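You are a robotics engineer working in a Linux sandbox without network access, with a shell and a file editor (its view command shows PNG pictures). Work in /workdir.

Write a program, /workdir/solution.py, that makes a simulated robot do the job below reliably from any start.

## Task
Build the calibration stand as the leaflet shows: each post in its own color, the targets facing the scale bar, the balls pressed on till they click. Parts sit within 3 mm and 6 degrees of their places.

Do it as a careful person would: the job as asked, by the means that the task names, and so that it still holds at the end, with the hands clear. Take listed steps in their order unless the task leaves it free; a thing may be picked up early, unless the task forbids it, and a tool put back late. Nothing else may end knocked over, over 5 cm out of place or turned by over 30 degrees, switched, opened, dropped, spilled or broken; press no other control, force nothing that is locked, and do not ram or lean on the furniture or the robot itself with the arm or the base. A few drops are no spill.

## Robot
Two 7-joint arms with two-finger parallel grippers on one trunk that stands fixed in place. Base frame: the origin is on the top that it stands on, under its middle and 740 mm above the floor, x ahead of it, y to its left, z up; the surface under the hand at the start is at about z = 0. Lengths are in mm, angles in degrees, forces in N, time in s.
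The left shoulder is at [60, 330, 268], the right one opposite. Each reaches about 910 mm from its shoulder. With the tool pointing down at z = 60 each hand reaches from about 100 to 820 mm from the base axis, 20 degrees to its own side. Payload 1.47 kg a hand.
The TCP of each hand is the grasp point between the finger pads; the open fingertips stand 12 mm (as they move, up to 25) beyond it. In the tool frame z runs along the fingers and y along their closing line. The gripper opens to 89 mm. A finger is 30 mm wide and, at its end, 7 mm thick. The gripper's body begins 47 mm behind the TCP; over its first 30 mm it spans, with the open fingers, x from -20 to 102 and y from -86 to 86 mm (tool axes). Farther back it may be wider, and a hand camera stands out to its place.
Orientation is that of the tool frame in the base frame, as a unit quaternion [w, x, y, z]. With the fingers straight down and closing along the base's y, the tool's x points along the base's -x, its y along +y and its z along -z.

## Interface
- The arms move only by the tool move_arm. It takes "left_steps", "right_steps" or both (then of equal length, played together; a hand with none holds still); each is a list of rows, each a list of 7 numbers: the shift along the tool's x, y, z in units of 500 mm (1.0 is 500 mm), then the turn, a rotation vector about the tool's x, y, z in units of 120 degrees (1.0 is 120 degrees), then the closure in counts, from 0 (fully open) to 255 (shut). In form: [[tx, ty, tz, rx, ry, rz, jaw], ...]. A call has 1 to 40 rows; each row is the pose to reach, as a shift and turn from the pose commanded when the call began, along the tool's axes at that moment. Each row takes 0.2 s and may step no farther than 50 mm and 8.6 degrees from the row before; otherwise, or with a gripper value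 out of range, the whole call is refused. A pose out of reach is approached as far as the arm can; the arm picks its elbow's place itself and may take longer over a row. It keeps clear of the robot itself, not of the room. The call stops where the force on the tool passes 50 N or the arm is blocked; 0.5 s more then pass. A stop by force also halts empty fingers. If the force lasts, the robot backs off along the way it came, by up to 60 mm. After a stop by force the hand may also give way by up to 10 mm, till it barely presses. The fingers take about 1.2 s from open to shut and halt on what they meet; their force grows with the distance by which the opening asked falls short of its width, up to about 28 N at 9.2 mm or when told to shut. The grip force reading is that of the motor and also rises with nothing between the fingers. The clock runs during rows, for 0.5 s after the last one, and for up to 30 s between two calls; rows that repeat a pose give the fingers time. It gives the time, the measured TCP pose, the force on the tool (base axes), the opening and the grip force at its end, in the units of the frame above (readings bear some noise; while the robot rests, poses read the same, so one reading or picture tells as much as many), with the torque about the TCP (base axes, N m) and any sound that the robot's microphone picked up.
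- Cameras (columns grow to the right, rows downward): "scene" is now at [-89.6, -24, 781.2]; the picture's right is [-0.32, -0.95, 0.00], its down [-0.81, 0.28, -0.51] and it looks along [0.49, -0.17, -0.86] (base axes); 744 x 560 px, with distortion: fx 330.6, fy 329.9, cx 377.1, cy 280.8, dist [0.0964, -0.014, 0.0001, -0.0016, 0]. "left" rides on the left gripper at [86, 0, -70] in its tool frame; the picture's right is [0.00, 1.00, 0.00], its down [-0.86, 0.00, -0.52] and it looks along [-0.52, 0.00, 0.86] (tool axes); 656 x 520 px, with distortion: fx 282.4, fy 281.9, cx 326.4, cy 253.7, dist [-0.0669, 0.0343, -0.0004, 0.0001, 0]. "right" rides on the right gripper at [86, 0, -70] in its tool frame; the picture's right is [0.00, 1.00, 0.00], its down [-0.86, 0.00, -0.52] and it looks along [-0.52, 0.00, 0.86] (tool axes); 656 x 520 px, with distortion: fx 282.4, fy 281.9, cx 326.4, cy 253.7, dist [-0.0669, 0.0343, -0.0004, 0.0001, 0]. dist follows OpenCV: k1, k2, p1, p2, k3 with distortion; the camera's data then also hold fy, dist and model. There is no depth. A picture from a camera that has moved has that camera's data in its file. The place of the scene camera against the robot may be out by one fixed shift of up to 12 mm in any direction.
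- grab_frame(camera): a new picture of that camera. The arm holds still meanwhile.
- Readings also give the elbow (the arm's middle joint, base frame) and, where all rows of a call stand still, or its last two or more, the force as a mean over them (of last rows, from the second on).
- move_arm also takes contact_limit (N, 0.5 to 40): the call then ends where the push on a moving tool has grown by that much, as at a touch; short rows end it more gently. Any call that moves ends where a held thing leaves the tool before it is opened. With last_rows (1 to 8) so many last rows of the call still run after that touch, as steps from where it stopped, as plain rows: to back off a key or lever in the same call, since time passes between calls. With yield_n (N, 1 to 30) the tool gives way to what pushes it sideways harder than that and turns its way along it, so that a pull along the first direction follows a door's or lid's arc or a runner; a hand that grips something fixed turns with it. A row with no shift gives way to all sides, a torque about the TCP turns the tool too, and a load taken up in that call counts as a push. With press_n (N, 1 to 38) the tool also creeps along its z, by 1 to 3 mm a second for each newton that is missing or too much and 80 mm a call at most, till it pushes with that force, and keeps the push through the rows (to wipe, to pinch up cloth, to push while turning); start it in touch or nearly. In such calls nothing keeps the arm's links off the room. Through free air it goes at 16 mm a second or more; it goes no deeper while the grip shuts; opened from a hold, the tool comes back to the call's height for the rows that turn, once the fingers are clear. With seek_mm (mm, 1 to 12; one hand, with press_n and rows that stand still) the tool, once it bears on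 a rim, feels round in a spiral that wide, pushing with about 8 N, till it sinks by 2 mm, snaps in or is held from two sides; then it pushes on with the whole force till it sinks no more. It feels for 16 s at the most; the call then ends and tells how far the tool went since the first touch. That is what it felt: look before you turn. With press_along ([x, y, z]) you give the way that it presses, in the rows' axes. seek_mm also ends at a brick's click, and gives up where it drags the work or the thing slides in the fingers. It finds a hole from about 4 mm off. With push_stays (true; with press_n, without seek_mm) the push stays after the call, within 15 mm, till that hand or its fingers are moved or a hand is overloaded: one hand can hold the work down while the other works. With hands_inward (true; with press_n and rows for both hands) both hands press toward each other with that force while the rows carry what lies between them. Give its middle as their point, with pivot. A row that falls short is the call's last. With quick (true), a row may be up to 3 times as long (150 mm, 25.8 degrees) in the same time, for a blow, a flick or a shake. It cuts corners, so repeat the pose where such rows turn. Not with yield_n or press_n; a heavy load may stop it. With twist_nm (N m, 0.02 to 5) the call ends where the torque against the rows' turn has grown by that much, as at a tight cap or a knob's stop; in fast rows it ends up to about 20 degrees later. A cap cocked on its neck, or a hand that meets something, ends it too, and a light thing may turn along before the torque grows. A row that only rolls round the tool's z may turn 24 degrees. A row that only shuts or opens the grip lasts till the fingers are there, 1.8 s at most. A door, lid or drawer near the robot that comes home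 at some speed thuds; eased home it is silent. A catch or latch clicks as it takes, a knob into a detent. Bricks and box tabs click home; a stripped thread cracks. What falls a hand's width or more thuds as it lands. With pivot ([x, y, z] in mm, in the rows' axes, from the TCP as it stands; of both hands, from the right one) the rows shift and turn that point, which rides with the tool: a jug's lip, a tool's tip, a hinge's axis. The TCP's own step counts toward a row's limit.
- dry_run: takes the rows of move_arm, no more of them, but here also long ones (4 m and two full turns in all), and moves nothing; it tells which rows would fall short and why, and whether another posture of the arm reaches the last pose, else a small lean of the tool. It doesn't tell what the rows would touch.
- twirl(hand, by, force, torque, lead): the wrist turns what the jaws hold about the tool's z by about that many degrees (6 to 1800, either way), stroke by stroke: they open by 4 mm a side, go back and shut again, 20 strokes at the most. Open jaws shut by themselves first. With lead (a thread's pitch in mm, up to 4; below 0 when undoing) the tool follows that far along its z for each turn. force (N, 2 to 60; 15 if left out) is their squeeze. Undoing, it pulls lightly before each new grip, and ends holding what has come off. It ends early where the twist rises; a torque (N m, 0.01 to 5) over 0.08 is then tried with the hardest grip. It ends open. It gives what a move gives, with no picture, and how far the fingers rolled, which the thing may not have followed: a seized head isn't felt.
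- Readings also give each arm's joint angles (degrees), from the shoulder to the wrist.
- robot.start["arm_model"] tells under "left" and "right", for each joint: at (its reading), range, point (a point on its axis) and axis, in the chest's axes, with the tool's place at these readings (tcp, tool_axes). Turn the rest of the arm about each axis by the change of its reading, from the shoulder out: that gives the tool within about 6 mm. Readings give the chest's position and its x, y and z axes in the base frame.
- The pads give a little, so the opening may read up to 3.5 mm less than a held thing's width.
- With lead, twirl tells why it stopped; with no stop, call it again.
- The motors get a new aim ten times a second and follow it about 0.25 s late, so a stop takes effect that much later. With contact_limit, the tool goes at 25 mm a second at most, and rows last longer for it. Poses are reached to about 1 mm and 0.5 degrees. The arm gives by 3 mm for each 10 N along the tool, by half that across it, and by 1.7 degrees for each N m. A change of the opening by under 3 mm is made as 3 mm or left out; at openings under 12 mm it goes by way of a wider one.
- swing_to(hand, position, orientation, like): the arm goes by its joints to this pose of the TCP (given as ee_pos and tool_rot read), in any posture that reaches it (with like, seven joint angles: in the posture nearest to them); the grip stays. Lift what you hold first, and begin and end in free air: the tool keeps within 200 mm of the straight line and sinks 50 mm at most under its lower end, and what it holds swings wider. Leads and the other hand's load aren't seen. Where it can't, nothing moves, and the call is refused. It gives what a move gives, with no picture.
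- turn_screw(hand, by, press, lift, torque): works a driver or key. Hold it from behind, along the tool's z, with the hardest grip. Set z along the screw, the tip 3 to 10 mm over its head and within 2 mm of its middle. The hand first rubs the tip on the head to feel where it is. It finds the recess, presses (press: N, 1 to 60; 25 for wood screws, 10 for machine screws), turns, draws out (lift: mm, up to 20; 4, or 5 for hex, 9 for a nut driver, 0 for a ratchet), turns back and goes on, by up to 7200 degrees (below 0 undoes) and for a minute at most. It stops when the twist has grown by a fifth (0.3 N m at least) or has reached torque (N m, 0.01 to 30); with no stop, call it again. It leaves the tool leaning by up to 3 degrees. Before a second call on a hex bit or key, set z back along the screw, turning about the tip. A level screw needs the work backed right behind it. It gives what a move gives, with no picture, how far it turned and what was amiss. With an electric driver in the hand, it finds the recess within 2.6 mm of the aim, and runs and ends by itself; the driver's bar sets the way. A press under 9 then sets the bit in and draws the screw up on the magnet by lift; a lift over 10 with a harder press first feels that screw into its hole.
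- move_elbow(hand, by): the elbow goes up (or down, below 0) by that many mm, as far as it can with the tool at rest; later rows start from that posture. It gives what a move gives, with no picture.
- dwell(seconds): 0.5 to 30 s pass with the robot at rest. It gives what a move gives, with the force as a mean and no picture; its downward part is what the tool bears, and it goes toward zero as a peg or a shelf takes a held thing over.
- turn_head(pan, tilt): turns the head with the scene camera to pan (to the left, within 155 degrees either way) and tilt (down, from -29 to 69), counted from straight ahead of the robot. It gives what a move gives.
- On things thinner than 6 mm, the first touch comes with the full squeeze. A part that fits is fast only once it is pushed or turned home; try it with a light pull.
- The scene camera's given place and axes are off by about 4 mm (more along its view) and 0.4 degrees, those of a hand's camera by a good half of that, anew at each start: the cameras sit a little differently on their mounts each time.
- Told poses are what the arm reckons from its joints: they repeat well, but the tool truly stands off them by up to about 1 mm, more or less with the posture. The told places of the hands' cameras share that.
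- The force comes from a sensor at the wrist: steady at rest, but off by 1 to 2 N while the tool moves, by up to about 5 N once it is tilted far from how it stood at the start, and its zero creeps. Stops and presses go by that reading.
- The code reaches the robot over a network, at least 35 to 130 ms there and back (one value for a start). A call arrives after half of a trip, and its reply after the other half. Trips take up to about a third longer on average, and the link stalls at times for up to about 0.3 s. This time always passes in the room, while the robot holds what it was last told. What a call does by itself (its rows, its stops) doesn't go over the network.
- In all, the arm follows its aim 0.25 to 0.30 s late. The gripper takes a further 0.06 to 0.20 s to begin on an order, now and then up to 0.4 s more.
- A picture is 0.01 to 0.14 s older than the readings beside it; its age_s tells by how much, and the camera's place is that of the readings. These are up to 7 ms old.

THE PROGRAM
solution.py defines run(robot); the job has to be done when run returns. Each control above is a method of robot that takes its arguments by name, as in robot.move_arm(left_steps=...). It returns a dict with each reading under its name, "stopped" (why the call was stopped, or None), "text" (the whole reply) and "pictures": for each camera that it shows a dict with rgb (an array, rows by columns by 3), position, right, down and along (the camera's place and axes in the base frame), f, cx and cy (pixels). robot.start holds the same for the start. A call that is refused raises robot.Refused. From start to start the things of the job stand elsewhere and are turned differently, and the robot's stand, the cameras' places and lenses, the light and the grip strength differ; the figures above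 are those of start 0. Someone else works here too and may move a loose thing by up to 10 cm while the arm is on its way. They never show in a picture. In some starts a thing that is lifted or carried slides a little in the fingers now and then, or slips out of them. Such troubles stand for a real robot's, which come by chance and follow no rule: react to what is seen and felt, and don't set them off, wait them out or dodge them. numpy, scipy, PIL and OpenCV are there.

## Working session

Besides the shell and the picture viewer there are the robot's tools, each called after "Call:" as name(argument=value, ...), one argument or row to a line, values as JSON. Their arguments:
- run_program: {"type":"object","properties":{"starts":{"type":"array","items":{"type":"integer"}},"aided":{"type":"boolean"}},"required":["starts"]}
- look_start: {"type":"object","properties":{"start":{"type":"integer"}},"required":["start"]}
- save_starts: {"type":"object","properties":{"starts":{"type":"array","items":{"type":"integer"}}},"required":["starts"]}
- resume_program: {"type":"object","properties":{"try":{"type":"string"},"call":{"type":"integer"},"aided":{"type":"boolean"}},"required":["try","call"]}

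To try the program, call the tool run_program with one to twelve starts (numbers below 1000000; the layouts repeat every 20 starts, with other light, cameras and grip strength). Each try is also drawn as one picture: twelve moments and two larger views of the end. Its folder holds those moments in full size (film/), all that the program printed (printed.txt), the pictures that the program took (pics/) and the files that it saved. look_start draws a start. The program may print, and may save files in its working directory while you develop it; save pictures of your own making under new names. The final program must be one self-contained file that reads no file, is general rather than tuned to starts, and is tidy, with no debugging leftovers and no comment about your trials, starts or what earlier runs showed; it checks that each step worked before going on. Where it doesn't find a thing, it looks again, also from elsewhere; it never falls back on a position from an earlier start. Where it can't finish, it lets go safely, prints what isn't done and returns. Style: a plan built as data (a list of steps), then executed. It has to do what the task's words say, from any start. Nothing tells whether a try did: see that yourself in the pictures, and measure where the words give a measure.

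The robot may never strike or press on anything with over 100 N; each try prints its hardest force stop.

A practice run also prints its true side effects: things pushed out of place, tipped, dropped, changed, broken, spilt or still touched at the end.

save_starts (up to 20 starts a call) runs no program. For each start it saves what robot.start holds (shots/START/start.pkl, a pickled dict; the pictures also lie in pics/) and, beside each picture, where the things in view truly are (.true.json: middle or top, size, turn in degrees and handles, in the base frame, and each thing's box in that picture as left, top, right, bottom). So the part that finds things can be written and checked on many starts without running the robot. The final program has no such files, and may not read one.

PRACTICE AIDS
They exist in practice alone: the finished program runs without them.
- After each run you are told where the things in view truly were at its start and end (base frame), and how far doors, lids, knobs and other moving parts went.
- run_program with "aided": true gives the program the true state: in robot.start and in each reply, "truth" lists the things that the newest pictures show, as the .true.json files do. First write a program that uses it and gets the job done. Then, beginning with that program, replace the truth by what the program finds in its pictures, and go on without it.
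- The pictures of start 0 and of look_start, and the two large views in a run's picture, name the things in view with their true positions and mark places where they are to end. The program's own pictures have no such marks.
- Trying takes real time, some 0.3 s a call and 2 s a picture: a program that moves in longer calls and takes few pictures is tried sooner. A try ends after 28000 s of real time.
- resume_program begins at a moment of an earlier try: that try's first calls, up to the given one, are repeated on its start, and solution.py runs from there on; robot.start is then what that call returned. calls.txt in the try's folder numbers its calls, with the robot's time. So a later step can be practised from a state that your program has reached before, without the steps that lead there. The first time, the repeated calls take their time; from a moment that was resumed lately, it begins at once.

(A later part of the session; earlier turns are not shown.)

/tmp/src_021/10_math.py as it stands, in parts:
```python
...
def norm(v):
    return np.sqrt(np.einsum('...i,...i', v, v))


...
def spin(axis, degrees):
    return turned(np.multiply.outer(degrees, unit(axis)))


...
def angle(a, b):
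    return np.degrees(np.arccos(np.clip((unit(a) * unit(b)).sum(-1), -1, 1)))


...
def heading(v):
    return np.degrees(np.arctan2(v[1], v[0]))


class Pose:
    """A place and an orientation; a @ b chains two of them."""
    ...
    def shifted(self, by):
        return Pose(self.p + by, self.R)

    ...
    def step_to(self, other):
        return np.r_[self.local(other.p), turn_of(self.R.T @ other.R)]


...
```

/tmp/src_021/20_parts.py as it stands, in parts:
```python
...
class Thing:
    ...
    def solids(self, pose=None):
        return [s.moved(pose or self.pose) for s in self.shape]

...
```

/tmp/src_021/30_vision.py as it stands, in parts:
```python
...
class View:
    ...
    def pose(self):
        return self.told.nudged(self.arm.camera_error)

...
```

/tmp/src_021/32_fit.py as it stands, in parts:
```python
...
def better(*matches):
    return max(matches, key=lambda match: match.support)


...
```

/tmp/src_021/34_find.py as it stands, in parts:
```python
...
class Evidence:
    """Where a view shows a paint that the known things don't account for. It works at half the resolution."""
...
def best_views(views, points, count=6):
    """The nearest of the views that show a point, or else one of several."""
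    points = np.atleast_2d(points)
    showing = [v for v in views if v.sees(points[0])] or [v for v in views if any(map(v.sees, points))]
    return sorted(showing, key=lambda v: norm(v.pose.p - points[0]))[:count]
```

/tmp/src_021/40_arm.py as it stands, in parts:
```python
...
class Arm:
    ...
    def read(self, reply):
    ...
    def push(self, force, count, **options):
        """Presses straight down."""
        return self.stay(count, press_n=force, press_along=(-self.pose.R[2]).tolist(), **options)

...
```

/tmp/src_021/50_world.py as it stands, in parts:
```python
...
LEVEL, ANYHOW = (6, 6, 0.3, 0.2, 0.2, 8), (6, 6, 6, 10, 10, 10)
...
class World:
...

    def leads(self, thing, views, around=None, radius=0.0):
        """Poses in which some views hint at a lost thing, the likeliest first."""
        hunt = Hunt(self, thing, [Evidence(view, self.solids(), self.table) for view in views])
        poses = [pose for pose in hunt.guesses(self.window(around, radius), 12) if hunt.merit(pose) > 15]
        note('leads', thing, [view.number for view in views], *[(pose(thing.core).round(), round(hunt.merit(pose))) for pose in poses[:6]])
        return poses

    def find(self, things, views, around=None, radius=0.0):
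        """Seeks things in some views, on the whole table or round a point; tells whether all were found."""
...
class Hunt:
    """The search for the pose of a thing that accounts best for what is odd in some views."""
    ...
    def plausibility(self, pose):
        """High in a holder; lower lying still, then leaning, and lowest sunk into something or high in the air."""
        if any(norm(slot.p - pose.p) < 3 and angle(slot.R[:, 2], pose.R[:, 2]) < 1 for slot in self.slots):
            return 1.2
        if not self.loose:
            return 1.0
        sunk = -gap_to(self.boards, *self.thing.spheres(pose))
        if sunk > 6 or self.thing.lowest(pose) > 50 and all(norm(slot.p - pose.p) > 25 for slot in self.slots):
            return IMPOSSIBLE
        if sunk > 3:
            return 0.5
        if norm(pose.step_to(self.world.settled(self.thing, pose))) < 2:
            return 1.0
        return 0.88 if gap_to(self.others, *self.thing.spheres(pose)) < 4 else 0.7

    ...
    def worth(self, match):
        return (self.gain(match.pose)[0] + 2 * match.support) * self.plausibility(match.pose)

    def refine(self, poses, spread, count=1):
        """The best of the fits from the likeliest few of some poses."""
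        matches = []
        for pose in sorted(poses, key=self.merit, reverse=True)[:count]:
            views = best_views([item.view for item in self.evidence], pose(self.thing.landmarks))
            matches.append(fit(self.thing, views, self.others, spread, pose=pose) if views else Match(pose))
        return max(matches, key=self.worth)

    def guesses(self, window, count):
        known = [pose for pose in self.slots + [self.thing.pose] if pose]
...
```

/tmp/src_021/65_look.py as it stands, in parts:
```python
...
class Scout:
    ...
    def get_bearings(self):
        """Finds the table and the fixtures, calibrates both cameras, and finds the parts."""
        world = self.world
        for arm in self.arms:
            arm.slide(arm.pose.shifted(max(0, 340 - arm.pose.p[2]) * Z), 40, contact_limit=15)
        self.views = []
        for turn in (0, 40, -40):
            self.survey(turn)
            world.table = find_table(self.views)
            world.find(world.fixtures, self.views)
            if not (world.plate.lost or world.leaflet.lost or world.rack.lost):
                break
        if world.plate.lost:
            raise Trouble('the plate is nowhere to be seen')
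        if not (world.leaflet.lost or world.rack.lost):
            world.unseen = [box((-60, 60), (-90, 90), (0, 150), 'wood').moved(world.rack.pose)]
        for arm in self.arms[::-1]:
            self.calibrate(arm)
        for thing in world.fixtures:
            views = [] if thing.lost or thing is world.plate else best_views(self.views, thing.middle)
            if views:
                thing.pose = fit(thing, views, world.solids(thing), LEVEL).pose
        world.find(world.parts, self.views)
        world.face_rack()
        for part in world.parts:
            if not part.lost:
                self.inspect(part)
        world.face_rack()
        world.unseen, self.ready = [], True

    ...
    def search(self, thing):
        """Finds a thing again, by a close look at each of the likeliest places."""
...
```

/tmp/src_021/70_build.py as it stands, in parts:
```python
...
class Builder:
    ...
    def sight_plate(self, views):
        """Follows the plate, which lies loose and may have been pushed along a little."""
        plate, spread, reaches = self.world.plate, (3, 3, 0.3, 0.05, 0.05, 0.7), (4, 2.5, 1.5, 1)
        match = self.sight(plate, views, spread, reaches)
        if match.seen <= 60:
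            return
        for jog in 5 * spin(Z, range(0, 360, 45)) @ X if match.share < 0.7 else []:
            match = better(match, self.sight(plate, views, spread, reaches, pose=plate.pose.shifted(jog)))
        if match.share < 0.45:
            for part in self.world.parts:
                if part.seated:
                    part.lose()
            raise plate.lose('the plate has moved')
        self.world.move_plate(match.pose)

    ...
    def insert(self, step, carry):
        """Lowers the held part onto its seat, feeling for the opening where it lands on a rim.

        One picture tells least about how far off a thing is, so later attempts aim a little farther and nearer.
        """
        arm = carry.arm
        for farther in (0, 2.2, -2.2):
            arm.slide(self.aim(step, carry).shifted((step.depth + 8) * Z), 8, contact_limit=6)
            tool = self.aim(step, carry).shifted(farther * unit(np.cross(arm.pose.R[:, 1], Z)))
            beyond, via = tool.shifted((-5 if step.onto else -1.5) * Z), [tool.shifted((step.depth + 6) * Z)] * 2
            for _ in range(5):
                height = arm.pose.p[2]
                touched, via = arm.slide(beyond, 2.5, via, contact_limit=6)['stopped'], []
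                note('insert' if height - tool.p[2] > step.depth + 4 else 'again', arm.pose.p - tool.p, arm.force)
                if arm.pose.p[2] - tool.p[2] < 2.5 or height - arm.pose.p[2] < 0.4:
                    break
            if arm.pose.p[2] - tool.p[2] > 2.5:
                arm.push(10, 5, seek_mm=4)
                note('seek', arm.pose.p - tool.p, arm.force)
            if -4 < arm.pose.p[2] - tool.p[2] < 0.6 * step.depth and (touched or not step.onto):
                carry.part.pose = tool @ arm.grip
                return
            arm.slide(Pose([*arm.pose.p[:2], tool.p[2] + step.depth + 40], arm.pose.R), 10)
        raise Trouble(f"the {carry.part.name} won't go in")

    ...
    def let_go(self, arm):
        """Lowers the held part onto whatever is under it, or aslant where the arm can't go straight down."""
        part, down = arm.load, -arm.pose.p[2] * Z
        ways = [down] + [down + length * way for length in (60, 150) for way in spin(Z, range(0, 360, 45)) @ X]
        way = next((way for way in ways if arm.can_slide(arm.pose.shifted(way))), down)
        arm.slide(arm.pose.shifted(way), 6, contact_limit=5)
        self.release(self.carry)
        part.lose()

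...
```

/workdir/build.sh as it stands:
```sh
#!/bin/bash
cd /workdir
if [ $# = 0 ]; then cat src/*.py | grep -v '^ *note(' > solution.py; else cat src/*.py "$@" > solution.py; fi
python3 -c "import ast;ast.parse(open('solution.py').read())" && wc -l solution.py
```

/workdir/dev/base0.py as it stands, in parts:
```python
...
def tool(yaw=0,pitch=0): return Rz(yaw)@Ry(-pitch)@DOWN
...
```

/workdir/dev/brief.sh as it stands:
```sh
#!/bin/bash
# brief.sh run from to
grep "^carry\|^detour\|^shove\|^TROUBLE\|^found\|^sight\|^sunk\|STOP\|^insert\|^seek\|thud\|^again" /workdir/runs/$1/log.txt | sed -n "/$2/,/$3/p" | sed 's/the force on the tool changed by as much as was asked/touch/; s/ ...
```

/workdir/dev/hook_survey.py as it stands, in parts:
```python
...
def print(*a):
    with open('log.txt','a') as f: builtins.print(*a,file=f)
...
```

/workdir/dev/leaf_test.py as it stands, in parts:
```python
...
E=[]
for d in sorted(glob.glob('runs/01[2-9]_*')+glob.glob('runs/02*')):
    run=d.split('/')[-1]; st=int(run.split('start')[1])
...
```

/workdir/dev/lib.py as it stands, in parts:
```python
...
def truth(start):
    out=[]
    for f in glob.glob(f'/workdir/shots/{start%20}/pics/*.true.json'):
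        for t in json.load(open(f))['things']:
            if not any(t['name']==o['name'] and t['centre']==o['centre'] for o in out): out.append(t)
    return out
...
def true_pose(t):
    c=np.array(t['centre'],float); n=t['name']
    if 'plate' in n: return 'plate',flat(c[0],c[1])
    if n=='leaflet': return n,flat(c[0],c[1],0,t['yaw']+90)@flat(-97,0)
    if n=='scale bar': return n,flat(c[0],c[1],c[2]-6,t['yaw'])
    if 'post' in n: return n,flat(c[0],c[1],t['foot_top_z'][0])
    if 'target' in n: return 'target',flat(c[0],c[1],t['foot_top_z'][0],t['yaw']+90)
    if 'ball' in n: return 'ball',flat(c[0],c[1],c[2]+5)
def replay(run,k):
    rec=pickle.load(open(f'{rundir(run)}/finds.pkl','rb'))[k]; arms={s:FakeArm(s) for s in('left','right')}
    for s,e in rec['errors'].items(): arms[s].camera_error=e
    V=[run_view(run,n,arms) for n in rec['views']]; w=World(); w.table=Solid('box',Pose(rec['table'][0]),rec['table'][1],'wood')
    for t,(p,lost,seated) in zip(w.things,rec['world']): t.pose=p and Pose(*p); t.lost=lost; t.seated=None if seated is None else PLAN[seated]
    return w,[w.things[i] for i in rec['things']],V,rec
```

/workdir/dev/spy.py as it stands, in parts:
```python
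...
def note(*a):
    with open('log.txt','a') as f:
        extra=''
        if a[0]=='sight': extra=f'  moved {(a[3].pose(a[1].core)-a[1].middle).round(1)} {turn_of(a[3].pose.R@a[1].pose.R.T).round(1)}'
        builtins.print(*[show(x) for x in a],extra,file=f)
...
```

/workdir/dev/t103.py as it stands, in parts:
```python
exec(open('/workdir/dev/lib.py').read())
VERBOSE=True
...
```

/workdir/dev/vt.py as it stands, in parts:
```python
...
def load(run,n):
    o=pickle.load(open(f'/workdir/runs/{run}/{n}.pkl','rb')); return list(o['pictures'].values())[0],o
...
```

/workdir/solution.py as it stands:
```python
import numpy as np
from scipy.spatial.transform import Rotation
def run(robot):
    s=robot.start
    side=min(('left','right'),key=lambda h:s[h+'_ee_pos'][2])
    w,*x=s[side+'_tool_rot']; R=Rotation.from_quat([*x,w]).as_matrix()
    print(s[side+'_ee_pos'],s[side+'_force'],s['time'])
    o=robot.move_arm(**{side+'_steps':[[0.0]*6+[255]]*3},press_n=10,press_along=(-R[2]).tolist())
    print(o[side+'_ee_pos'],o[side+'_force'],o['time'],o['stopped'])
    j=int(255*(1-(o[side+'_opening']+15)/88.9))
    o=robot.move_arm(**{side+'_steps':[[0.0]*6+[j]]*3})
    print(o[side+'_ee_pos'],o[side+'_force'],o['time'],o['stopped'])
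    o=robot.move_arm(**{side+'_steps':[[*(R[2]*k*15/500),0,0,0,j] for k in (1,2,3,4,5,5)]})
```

View /workdir/v/a.png

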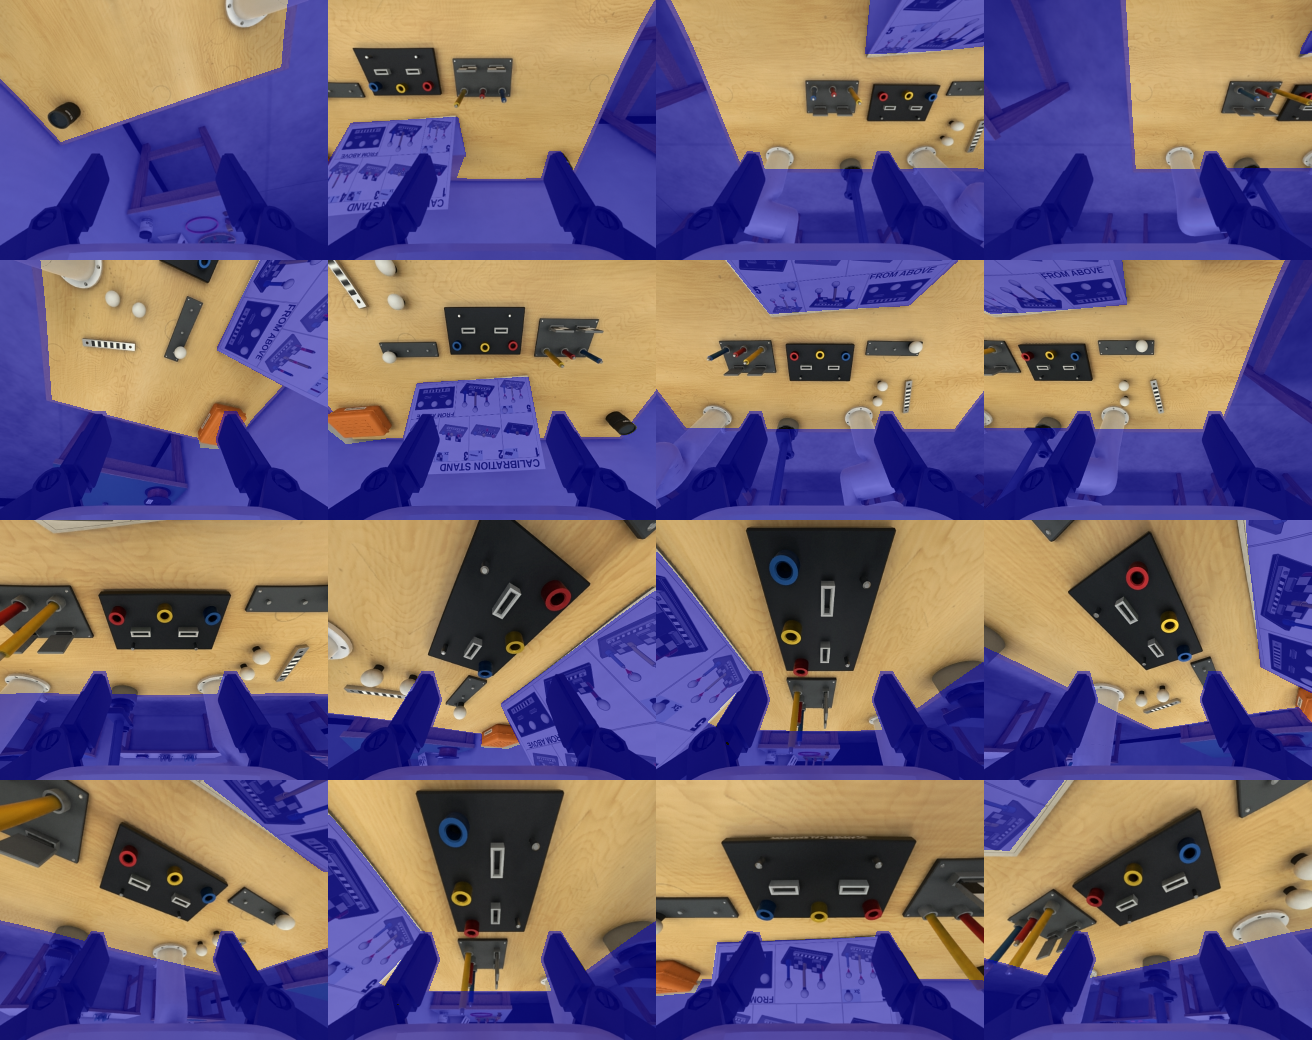

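```bash
cd /workdir && export OMP_NUM_THREADS=1 OPENBLAS_NUM_THREADS=1 && cat > dev/leaf_test2.py <<'E'
exec(open('/workdir/dev/lib.py').read())
E=[];E0=[]
runs=sorted(glob.glob('runs/01[2-9]_*')+glob.glob('runs/02[01]*'))[int(sys.argv[1])::2]
for d in runs:
    run=d.split('/')[-1]; st=int(run.split('start')[1])
    try: rec=pickle.load(open(d+'/finds.pkl','rb'))[1]
    except Exception: continue
    T=[true_pose(t)[1] for t in truth(st) if t['name']=='leaflet'][0]; P=Pose(*rec['world'][0][0]); e=T.step_to(P)[[0,1,5]]; E0.append(e)
    w,things,V,rec=replay(run,1); views=best_views(V,w.leaflet.middle); t=time.time()
    h=Hunt(w,w.leaflet,[Evidence(v,w.solids(w.leaflet),w.table) for v in views])
    ms=[fit(w.leaflet,views,h.others,LEVEL,pose=P.shifted(j)) for j in [0*X,*10*spin(Z,range(0,360,45))@X]]
    a=better(*ms); b=max(ms,key=h.worth); ea=T.step_to(a.pose)[[0,1,5]]; eb=T.step_to(b.pose)[[0,1,5]]; E.append(np.r_[ea,eb])
    if max(np.abs(x/[2.5,3,.8]).max() for x in (e,ea,eb))>1:
        print(run,e,f'{ms[0].share:.2f} -> supp',ea,f'{a.share:.2f} worth',eb,f'{b.share:.2f}',round(time.time()-t,1),flush=True)
E=np.array(E); print(len(E),np.median(E,0),E.std(0),np.std(E0,0))
E
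(python3 dev/leaf_test2.py 0 > /tmp/l0.txt &  python3 dev/leaf_test2.py 1 > /tmp/l1.txt; wait); cat /tmp/l0.txt /tmp/l1.txt
```

```text
015_start61 [ 2.63  0.6  -0.35] 1.00 -> supp [ 2.16  0.59 -0.33] 1.00 worth [ 2.12  0.49 -0.33] 1.00 1.4
017_start47 [ 2.82 -1.4  -0.38] 0.93 -> supp [ 0.54 -0.79 -0.27] 0.96 worth [ 0.54 -0.79 -0.27] 0.96 1.4
017_start58 [2.36 0.73 0.2 ] 0.86 -> supp [2.31 7.69 0.23] 0.86 worth [2.36 0.72 0.21] 0.86 0.4
021_start100 [ 1.13 -0.06  0.3 ] 0.93 -> supp [ 9.86 -1.18  0.33] 0.95 worth [ 0.85 -0.03  0.3 ] 0.93 1.2
021_start102 [1.44 0.69 0.31] 0.74 -> supp [10.37  2.62  0.34] 0.90 worth [1.42 0.63 0.32] 0.74 0.7
021_start94 [2.83 8.4  0.2 ] 0.74 -> supp [12.6   6.42  0.28] 0.92 worth [ 2.91 -1.06  0.65] 0.85 1.1
36 [0.73 0.19 0.1  0.72 0.09 0.1 ] [2.89 1.92 0.32 0.75 0.96 0.33] [0.75 1.6  0.32]
012_start43 [ 5.27  3.36 -1.85] 0.77 -> supp [0.15 0.26 0.01] 0.93 worth [0.15 0.26 0.01] 0.93 1.6
017_start65 [ 1.26 11.63 -0.21] 0.58 -> supp [ 1.36 -1.34 -0.27] 0.92 worth [ 1.36 -1.34 -0.27] 0.92 0.5
018_start54 [1.39 5.65 0.15] 0.70 -> supp [ 0.93 -1.74  0.22] 0.90 worth [ 0.93 -1.74  0.22] 0.90 1.0
018_start62 [ 0.76 -0.02  0.31] 0.84 -> supp [9.27 1.71 0.37] 0.89 worth [ 0.4  -0.31  0.35] 0.84 1.0
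018_start67 [ 3.58  6.16 -0.66] 0.93 -> supp [ 0.73 -0.31 -0.18] 0.99 worth [ 0.73 -0.31 -0.18] 0.99 1.9
018_start70 [ 5.36  3.97 -0.17] 0.72 -> supp [ 0.55  0.33 -0.2 ] 0.96 worth [ 0.55  0.33 -0.2 ] 0.96 1.6
019_start76 [ 2.54  1.41 -0.43] 0.90 -> supp [ 2.17  1.36 -0.48] 0.90 worth [ 2.08  1.3  -0.48] 0.90 1.6
020_start83 [ 3.81  1.26 -0.84] 0.90 -> supp [ 1.7   0.3  -0.04] 0.90 worth [ 1.7   0.3  -0.04] 0.90 3.0
020_start85 [-0.04  9.23 -0.11] 0.66 -> supp [-0.14 -0.19 -0.29] 0.95 worth [-0.14 -0.19 -0.29] 0.95 0.9
020_start87 [ 2.69 -0.78 -0.64] 0.92 -> supp [ 0.2   1.39 -0.72] 0.99 worth [ 0.2   1.39 -0.72] 0.99 1.0
021_start103 [ 6.62  2.49 -1.68] 0.79 -> supp [ 1.72 -0.3   0.01] 0.86 worth [ 1.7  -0.34  0.01] 0.86 1.2
35 [ 0.93  0.33 -0.18  0.86  0.3  -0.18] [1.54 1.   0.31 0.68 0.96 0.31] [1.48 2.79 0.51]
```

```bash
cd /workdir && python3 - <<'E'
import re
def sub(f,a,b):
    s=open(f).read(); assert s.count(a)==1,(f,a,s.count(a)); open(f,'w').write(s.replace(a,b))
sub('src/50_world.py','''    def leads(self, thing, views, around=None, radius=0.0):
''','''    def refit(self, thing, views):
        """Fits a fixture anew, also from poses all round its own, since printed lines can pass for its edges."""
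        hunt = Hunt(self, thing, [Evidence(view, self.solids(thing), self.table) for view in views])
        poses = [thing.pose] + [thing.pose.shifted(10 * way) for way in COMPASS]
        thing.pose = hunt.refine(poses, LEVEL, len(poses)).pose

    def leads(self, thing, views, around=None, radius=0.0):
''')
sub('src/50_world.py','''                        return max(matches, key=self.worth)
        return max(matches, key=self.worth, default=None)
''','''                        return max(matches, key=self.credit)
        return max(matches, key=self.credit, default=None)
''')
sub('src/50_world.py','''    def refine(self, poses, spread, count=1):
''','''    def credit(self, match):
        """Between different places the outline counts for more, as a near view makes any patch look large."""
        return self.worth(match) * match.share ** 2

    def refine(self, poses, spread, count=1):
''')
sub('src/65_look.py','''                thing.pose = fit(thing, views, world.solids(thing), LEVEL).pose
''','''                world.refit(thing, views)
''')
sub('src/70_build.py','''        for jog in 5 * spin(Z, range(0, 360, 45)) @ X if match.share < 0.7 else []:
''','''        for jog in 5 * COMPASS if match.share < 0.7 else []:
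''')
sub('src/70_build.py','''for length in (60, 150) for way in spin(Z, range(0, 360, 45)) @ X]''','''for length in (60, 150) for way in COMPASS]''')
sub('src/70_build.py','''            if arm.pose.p[2] - tool.p[2] > 2.5:
                arm.push(10, 5, seek_mm=4)
                note('seek', arm.pose.p - tool.p, arm.force)
''','''            for options in ({}, {'seek_mm': 4}):
                if arm.pose.p[2] - tool.p[2] > 2.5:
                    arm.push(10, 10, **options)
                    note('seek' if options else 'plain', arm.pose.p - tool.p, arm.force)
''')
E
grep -n "range(0, 360" src/*.py; sed -n 1,110p src/10_math.py
```

```text
src/25_plan.py:34:ANY_TURN = tuple(range(0, 360, 15))
src/50_world.py:81:                 for spot in spots for R in spin(Z, np.arange(0, 360, 30)) @ onto(up, Z)]
src/50_world.py:87:                for spot in self.free_spots(part, count) for yaw in range(0, 360, 30)]
src/60_grasp.py:30:    axis, compass = part.pose.R[:, 2], np.arange(0, 360, 15)
src/60_grasp.py:198:        for yaw, aside in itertools.product(range(0, 360, 20), (0, -15, 15)):
src/65_look.py:39:            for yaw, pitch in itertools.product(range(0, 360, 30), (15, 0, 28, -12)):
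src/70_build.py:128:        ways = [np.zeros(3)] + [length * way + Z for length in (20, 50, 100) for way in spin(Z, range(0, 360, 30)) @ X]
"""Builds the calibration stand: the scale bar, two targets, three posts and three balls go onto the base plate.

The hands' cameras find every thing by fitting its known shape to the pictures. PLAN lists the steps; for each, the
part is picked, sighted in the fingers, lowered by feel, let go and checked. What goes wrong is found again and redone.
Lengths are in mm, angles in degrees, forces in N.
"""
import functools
import itertools
from dataclasses import dataclass

import cv2
import numpy as np
from scipy.sparse.csgraph import dijkstra
from scipy.spatial.transform import Rotation

X, Y, Z = EYE = np.eye(3)


# ---------------------------------------------------------------- geometry

def unit(v):
    v = np.asarray(v, float)
    return v / np.maximum(norm(v), 1e-12)[..., None]


def norm(v):
    return np.sqrt(np.einsum('...i,...i', v, v))


def turned(vector):
    """Rotation matrix of a rotation vector in degrees."""
    return Rotation.from_rotvec(np.array(vector, float), degrees=True).as_matrix()


def spin(axis, degrees):
    return turned(np.multiply.outer(degrees, unit(axis)))


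def turn_of(R):
    return Rotation.from_matrix(R).as_rotvec(degrees=True)


def angle(a, b):
    return np.degrees(np.arccos(np.clip((unit(a) * unit(b)).sum(-1), -1, 1)))


def onto(a, b):
    """The least turn that takes direction a to direction b."""
    axis = np.cross(a, b)
    return spin(axis if norm(axis) > 1e-9 else np.cross(a, (0.6, 0.8, 0.1)), angle(a, b))


def directions(count):
    """Unit vectors spread evenly over the sphere."""
    z, turn = (np.arange(count) + 0.5) / count * 2 - 1, np.arange(count) * np.pi * (3 - 5 ** 0.5)
    return np.c_[np.sqrt(1 - z * z) * np.cos(turn), np.sqrt(1 - z * z) * np.sin(turn), z]


def heading(v):
    return np.degrees(np.arctan2(v[1], v[0]))


class Pose:
    """A place and an orientation; a @ b chains two of them."""

    def __init__(self, p=(0, 0, 0), R=EYE):
        self.p, self.R = np.array(p, float), np.array(R, float)

    def __matmul__(self, other):
        return Pose(self(other.p), self.R @ other.R)

    def __call__(self, points):
        return np.asarray(points, float) @ self.R.T + self.p

    def inverse(self):
        back = np.linalg.inv(self.R)
        return Pose(-back @ self.p, back)

    def local(self, points):
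        return (np.asarray(points, float) - self.p) @ self.R

    def shifted(self, by):
        return Pose(self.p + by, self.R)

    def nudged(self, step):
        """Shifted by step[:3] and turned by step[3:], both in its own axes."""
        return self @ Pose(step[:3], turned(step[3:6]))

    def swung(self, R, about):
        """Turned by R, given in the outer frame, about a point."""
        return Pose(about + R @ (self.p - about), R @ self.R)

    def step_to(self, other):
        return np.r_[self.local(other.p), turn_of(self.R.T @ other.R)]


def flat(x, y, z=0.0, yaw=0.0):
    return Pose((x, y, z), spin(Z, yaw))


def pointing(yaw=0.0, pitch=0.0):
    """Tool axes: fingers down, leaned by pitch toward where the camera looks."""
    return spin(Z, yaw) @ spin(Y, 180.0 - pitch)


@dataclass
class Solid:
    """A box, a rod along z or a ball, given by its half sizes."""
    kind: str
    pose: Pose
```

```bash
cd /workdir && python3 - <<'E'
def sub(f,a,b):
    s=open(f).read(); assert s.count(a)==1,(f,a,s.count(a)); open(f,'w').write(s.replace(a,b))
sub('src/10_math.py','''def heading(v):
    return np.degrees(np.arctan2(v[1], v[0]))
''','''def heading(v):
    return np.degrees(np.arctan2(v[1], v[0]))


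COMPASS = spin(Z, np.arange(0, 360, 45)) @ X
''')
import glob,re,numpy as np
for d in sorted(glob.glob('runs/01[6-9]_*')+glob.glob('runs/02[01]_*')):
    L=open(d+'/log.txt').read().split('\n')
    T=[l for l in L if l.startswith('sight target')][-2:]
    z=[re.search(r'z\[(.*?)\]',l).group(1).split()[0] for l in T]
    if max(abs(float(a)) for a in z)>0.025: print(d,z,[l for l in L if l.startswith('seek')][:4])
E
grep -c . /dev/null; grep -h "^sight target" runs/02[01]*/log.txt | wc -l; ls runs/021_start94/film | head -20
```

```text
runs/016_start72 ['-0.07', '-0.'] []
0
297
00_0s.png
01_24s.png
02_47s.png
03_107s.png
04_163s.png
05_208s.png
06_267s.png
07_350s.png
08_435s.png
09_570s.png
10_708s.png
11_840s.pngTraceback (most recent call last):
  File "<stdin>", line 16, in <module>
ValueError: max() iterable argument is empty
```

```bash
cd /workdir && python3 - <<'E'
import glob,re,numpy as np
for d in sorted(glob.glob('runs/01[6-9]_*')+glob.glob('runs/02[01]_*')):
    L=open(d+'/log.txt').read().split('\n')
    T=[l for l in L if l.startswith('sight target')][-2:]
    z=[re.search(r'z\[(.*?)\]',l).group(1).split()[0] for l in T]
    if z and max(abs(float(a)) for a in z)>0.025: print(d,z,[l for l in L if l.startswith('seek')][:4])
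E
dev/brief.sh 016_start72 "carry target" "carry yellow" 150 | head -50
```

```text
runs/016_start72 ['-0.07', '-0.'] []
runs/018_start55 ['-0.05', '0.07'] ['seek [-3.56 -0.35  3.68] [-0.5  0.9  1.1] ', 'seek [ 1.08 -0.29 39.57] [-1.7  1.1  8.4] ', 'seek [ 1.01 -1.08 37.07] [-1.1  1.8  8.2] ', 'seek [ 1.75 -0.42 36.46] [-2.1  1.3  8.4] ']
runs/021_start94 ['-0.07', '0.'] ['seek [-4.29  1.63 -1.56] [  5.4 -10.    3.8] ']
carry target in the right slot, facing the bar left [213.6 394.8 68.7] z[-0.41 0.01 -0.91] yaw179.7 [220.4 52.3 77.3] z[-0.41 -0. -0.91] yaw180.0 5.4 
sight target #124 [208.9 395.2 8.7] yaw-0.0 seen 303 share 0.90
sight target #129 [209. 395.1 8.3] yaw0.5 seen 323 share 0.93
sight plate #139 [224.6 100.4 -0.5] yaw-0.0 seen 384 share 0.84
sight target #139 [217.9 52.2 81.6] yaw-0.2 seen 365 share 0.94
sight plate #141 [224.2 100.2 -0.1] yaw-0.1 seen 532 share 0.84
sight target #141 [216.4 52.4 39.1] z[0.01 0. 1. ] yaw-0.1 seen 362 share 0.93
insert [-0.15 -0.3 -0.92] [-0.8 1.2 2.7] 
sight plate #145 [224. 100. -0.2] yaw0.1 seen 509 share 0.91
sight target #145 [215.2 52.2 17.6] z[ 0.01 -0.01 1. ] yaw-0.2 seen 280 share 0.89
carry target in the left slot, facing the bar left [211.4 314.8 68.4] z[-0.21 0. -0.98] yaw-0.1 [217.9 148.2 78.2] z[-0.21 -0. -0.98] yaw0.0 7.9 
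sight target #149 [210.7 314.8 7.9] yaw0.1 seen 121 share 0.84
sight target #154 [210.1 314.9 7.9] yaw0.4 seen 103 share 0.85
sight plate #159 [224.8 100.2 -0.5] yaw0.2 seen 450 share 0.89
sight target #159 [215.1 148.4 81.7] z[0.04 0.01 1. ] yaw0.1 seen 148 share 0.98
sight plate #161 [224.9 100.5 -0.5] yaw0.2 seen 479 share 0.79
sight target #161 [216.2 149.2 40.3] z[ 0.01 -0.01 1. ] yaw-0.4 seen 142 share 0.99
 [162] t321 move_ l  [217.8, 148.0, 77.3] F [-0.4, 0.7, 0.7] op 49.9 STOP: row 13 : touch 
insert [-0.38 -0.82 0.32] [-0.4 0.7 0.7] 
sight plate #165 [224.9 100.1 -0.6] yaw0.1 seen 414 share 0.93
sight target #165 [216.7 148. 17.9] z[-0.04 -0. 1. ] yaw-0.2 seen 114 share 0.95
carry yellow post in its socket left [280.3 295.4 127.8] z[-0. 0. -1.] yaw30.0 [265. 100.3 136.4] z[-0. -0. -1.] yaw-18.2 1.2 
```

```bash
cd /workdir && export OMP_NUM_THREADS=1 OPENBLAS_NUM_THREADS=1 && python3 - <<'E'
def sub(f,a,b):
    s=open(f).read(); assert s.count(a)==1,(f,a,s.count(a)); open(f,'w').write(s.replace(a,b))
sub('src/50_world.py','''        if any(norm(slot.p - pose.p) < 3 and angle(slot.R[:, 2], pose.R[:, 2]) < 1 for slot in self.slots):
            return 1.2
''','''        lean = min([angle(slot.R[:, 2], pose.R[:, 2]) for slot in self.slots if norm(slot.p - pose.p) < 3] + [90])
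        if lean < 6:
            return 1.2 if lean < 1 else 1.1
''')
E
(timeout 560 python3 dev/regress.py 021_start94 021_start103 021_start92 021_start93 021_start95 021_start96 > /tmp/r0.txt 2>&1 &  timeout 560 python3 dev/regress.py 021_start97 021_start98 021_start99 021_start100 021_start101 021_start102 020_start86 020_start87 > /tmp/r1.txt 2>&1; wait); cut -c1-220 /tmp/r0.txt /tmp/r1.txt
```

```text
021_start94 146s bal96/99 bal95/79 bal96/100 red91/71 blu92/69 tar92/94 tar96/83 tar98/90 tar95/93 tar91/92 tar99/89 tar97/91
     0:leaflet d8 a0 [531.8  64.5   0.3] z[ 0. -0.  1.] yaw-17.4 0.63
021_start103 288s bal93/97 bal98/99 bal99/99 red91/73 blu93/64 tar97/94 tar88/96 blu93/67
     1:scale bar d540 a90 [ 172.5 -519.6   -0.1] z[-0. -0.  1.] yaw13.9 0.96
     1:target d219 a180 [484.3 -17.2  26. ] z[ 0.07 -1.    0.  ] yaw-176.1 0.58
     2:scale bar d123 a23 [ 478.6 -166.2  103.9] z[0.89 0.44 0.13] yaw-21.5 0.82
     11:scale bar d10 a31 [494.9 -91.6  24.7] z[-0.18 -0.07 -0.98] yaw-87.2 0.81
     13:scale bar d6 a8 [491.1 -91.7  19.2] z[ 0.98  0.08 -0.17] yaw94.9 0.77
021_start92 121s bal97/97 bal98/100 bal98/99 red89/73 blu94/70 tar91/94 tar92/95
021_start97 119s bal97/94 bal100/99 bal95/91 red90/72 blu97/69 tar93/82 tar89/95 blu100/94
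021_start98 122s bal92/99 bal95/92 bal95/85 red88/72 blu82/67 tar92/92 tar87/89
021_start99 126s bal98/93 bal97/100 bal91/100 red92/74 blu82/68 tar87/91 tar86/93
021_start100 114s bal96/98 bal91/97 bal98/84 red88/70 blu93/69 tar90/83 tar97/86
```

```bash
cd /workdir && export OMP_NUM_THREADS=1 OPENBLAS_NUM_THREADS=1 && cat > dev/t103.py <<'E'
exec(open('/workdir/dev/lib.py').read())
for run in sys.argv[1:]:
    w,things,V,rec=replay(run,1); st=int(run.split('start')[1])
    for t in w.fixtures:
        views=[] if t.lost or t is w.plate else best_views(V,t.middle)
        if views:
            p=t.pose; w.refit(t,views); s=p.step_to(t.pose)[[0,1,5]]
            if norm(s[:2])>2: print('  ',t.name,s)
    w.find(things,V,rec['around'],rec['radius'])
    T=[true_pose(t) for t in truth(st) if true_pose(t)]
    print(run,[(t.name[:3],'LOST' if t.lost else round(min(norm(p.p-t.pose.p) for n,p in T if n==t.name),1)) for t in things],flush=True)
E
(timeout 560 python3 dev/t103.py 021_start103 021_start94 020_start85 020_start83 018_start70 018_start67 > /tmp/r0.txt 2>&1 &  timeout 560 python3 dev/t103.py 018_start54 017_start65 012_start43 020_start87 021_start102 021_start101 > /tmp/r1.txt 2>&1; wait); sed 's/np.float64//g' /tmp/r0.txt /tmp/r1.txt
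```

```text
   leaflet [-4.84 -2.98  1.69]
   case [ 3.97 -0.08 -2.83]
021_start103 [('sca', (0.7)), ('bal', (0.6)), ('bal', (0.6)), ('bal', (0.5)), ('red', (0.4)), ('yel', (0.6)), ('blu', (0.6)), ('tar', (0.9)), ('tar', (0.8))]
   leaflet [ 0.05 -9.47  0.45]
021_start94 [('sca', (0.7)), ('bal', (0.7)), ('bal', (0.8)), ('bal', (0.7)), ('red', (0.4)), ('yel', (0.5)), ('blu', (0.8)), ('tar', (1.1)), ('tar', (1.3))]
   leaflet [-0.08 -9.42 -0.17]
020_start85 [('sca', (1.1)), ('bal', (2.7)), ('bal', (1.3)), ('bal', (0.7)), ('red', (1.2)), ('yel', (1.7)), ('blu', (0.6)), ('tar', (1.2)), ('tar', (1.2))]
   leaflet [-2.1  -0.99  0.81]
   case [ 7.44 -5.13 -0.49]
020_start83 [('sca', (2.1)), ('bal', (1.5)), ('bal', (0.7)), ('bal', (1.7)), ('red', (0.3)), ('yel', (0.8)), ('blu', (0.8)), ('tar', (0.8)), ('tar', (0.3))]
   leaflet [-4.82 -3.65 -0.03]
018_start70 [('sca', (0.6)), ('bal', (0.5)), ('bal', (0.6)), ('bal', (0.4)), ('red', (0.8)), ('yel', (0.7)), ('blu', (1.3)), ('tar', (1.7)), ('tar', (1.1))]
   leaflet [-0.49 -7.39  0.07]
   case [-6.82  0.47 -1.03]
018_start54 [('sca', (0.7)), ('bal', (1.2)), ('bal', (1.4)), ('bal', (1.4)), ('red', (0.7)), ('yel', (0.8)), ('blu', (0.8)), ('tar', (1.3)), ('tar', (0.5))]
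   leaflet [  0.14 -12.97  -0.06]
   case [-6.13  3.81 -2.62]
017_start65 [('sca', (1.2)), ('bal', (1.4)), ('bal', (1.5)), ('bal', (0.9)), ('red', (1.5)), ('yel', (2.0)), ('blu', (1.4)), ('tar', (2.3)), ('tar', (1.3))]
   leaflet [-5.03 -3.27  1.87]
012_start43 [('sca', (1.1)), ('bal', (0.6)), ('bal', (0.8)), ('bal', (1.1)), ('red', (0.4)), ('yel', (0.4)), ('blu', (0.2)), ('tar', (1.1)), ('tar', (0.1))]
   leaflet [-2.55  2.02 -0.06]
   case [-9.53 -4.45  0.17]
020_start87 [('sca', (1.4)), ('bal', (0.8)), ('bal', (0.5)), ('bal', (1.5)), ('red', (1.2)), ('yel', (0.6)), ('blu', (0.3)), ('tar', (0.6)), ('tar', (1.0))]
021_start102 [('sca', (0.7)), ('bal', (0.4)), ('bal', (0.8)), ('bal', (1.1)), ('red', (0.4)), ('yel', (0.5)), ('blu', (1.1)), ('tar', (0.9)), ('tar', (0.5))]
021_start101 [('sca', (1.7)), ('bal', (0.4)), ('bal', (1.2)), ('bal', (1.8)), ('red', (0.4)), ('yel', (0.5)), ('blu', (0.6)), ('tar', (1.9)), ('tar', (0.8))]
```

```bash
cd /workdir && sed -i 's/\^seek\\|/^seek\\|^plain\\|/' dev/brief.sh && ./build.sh dev/spy.py
```

```text
2218 solution.py
```

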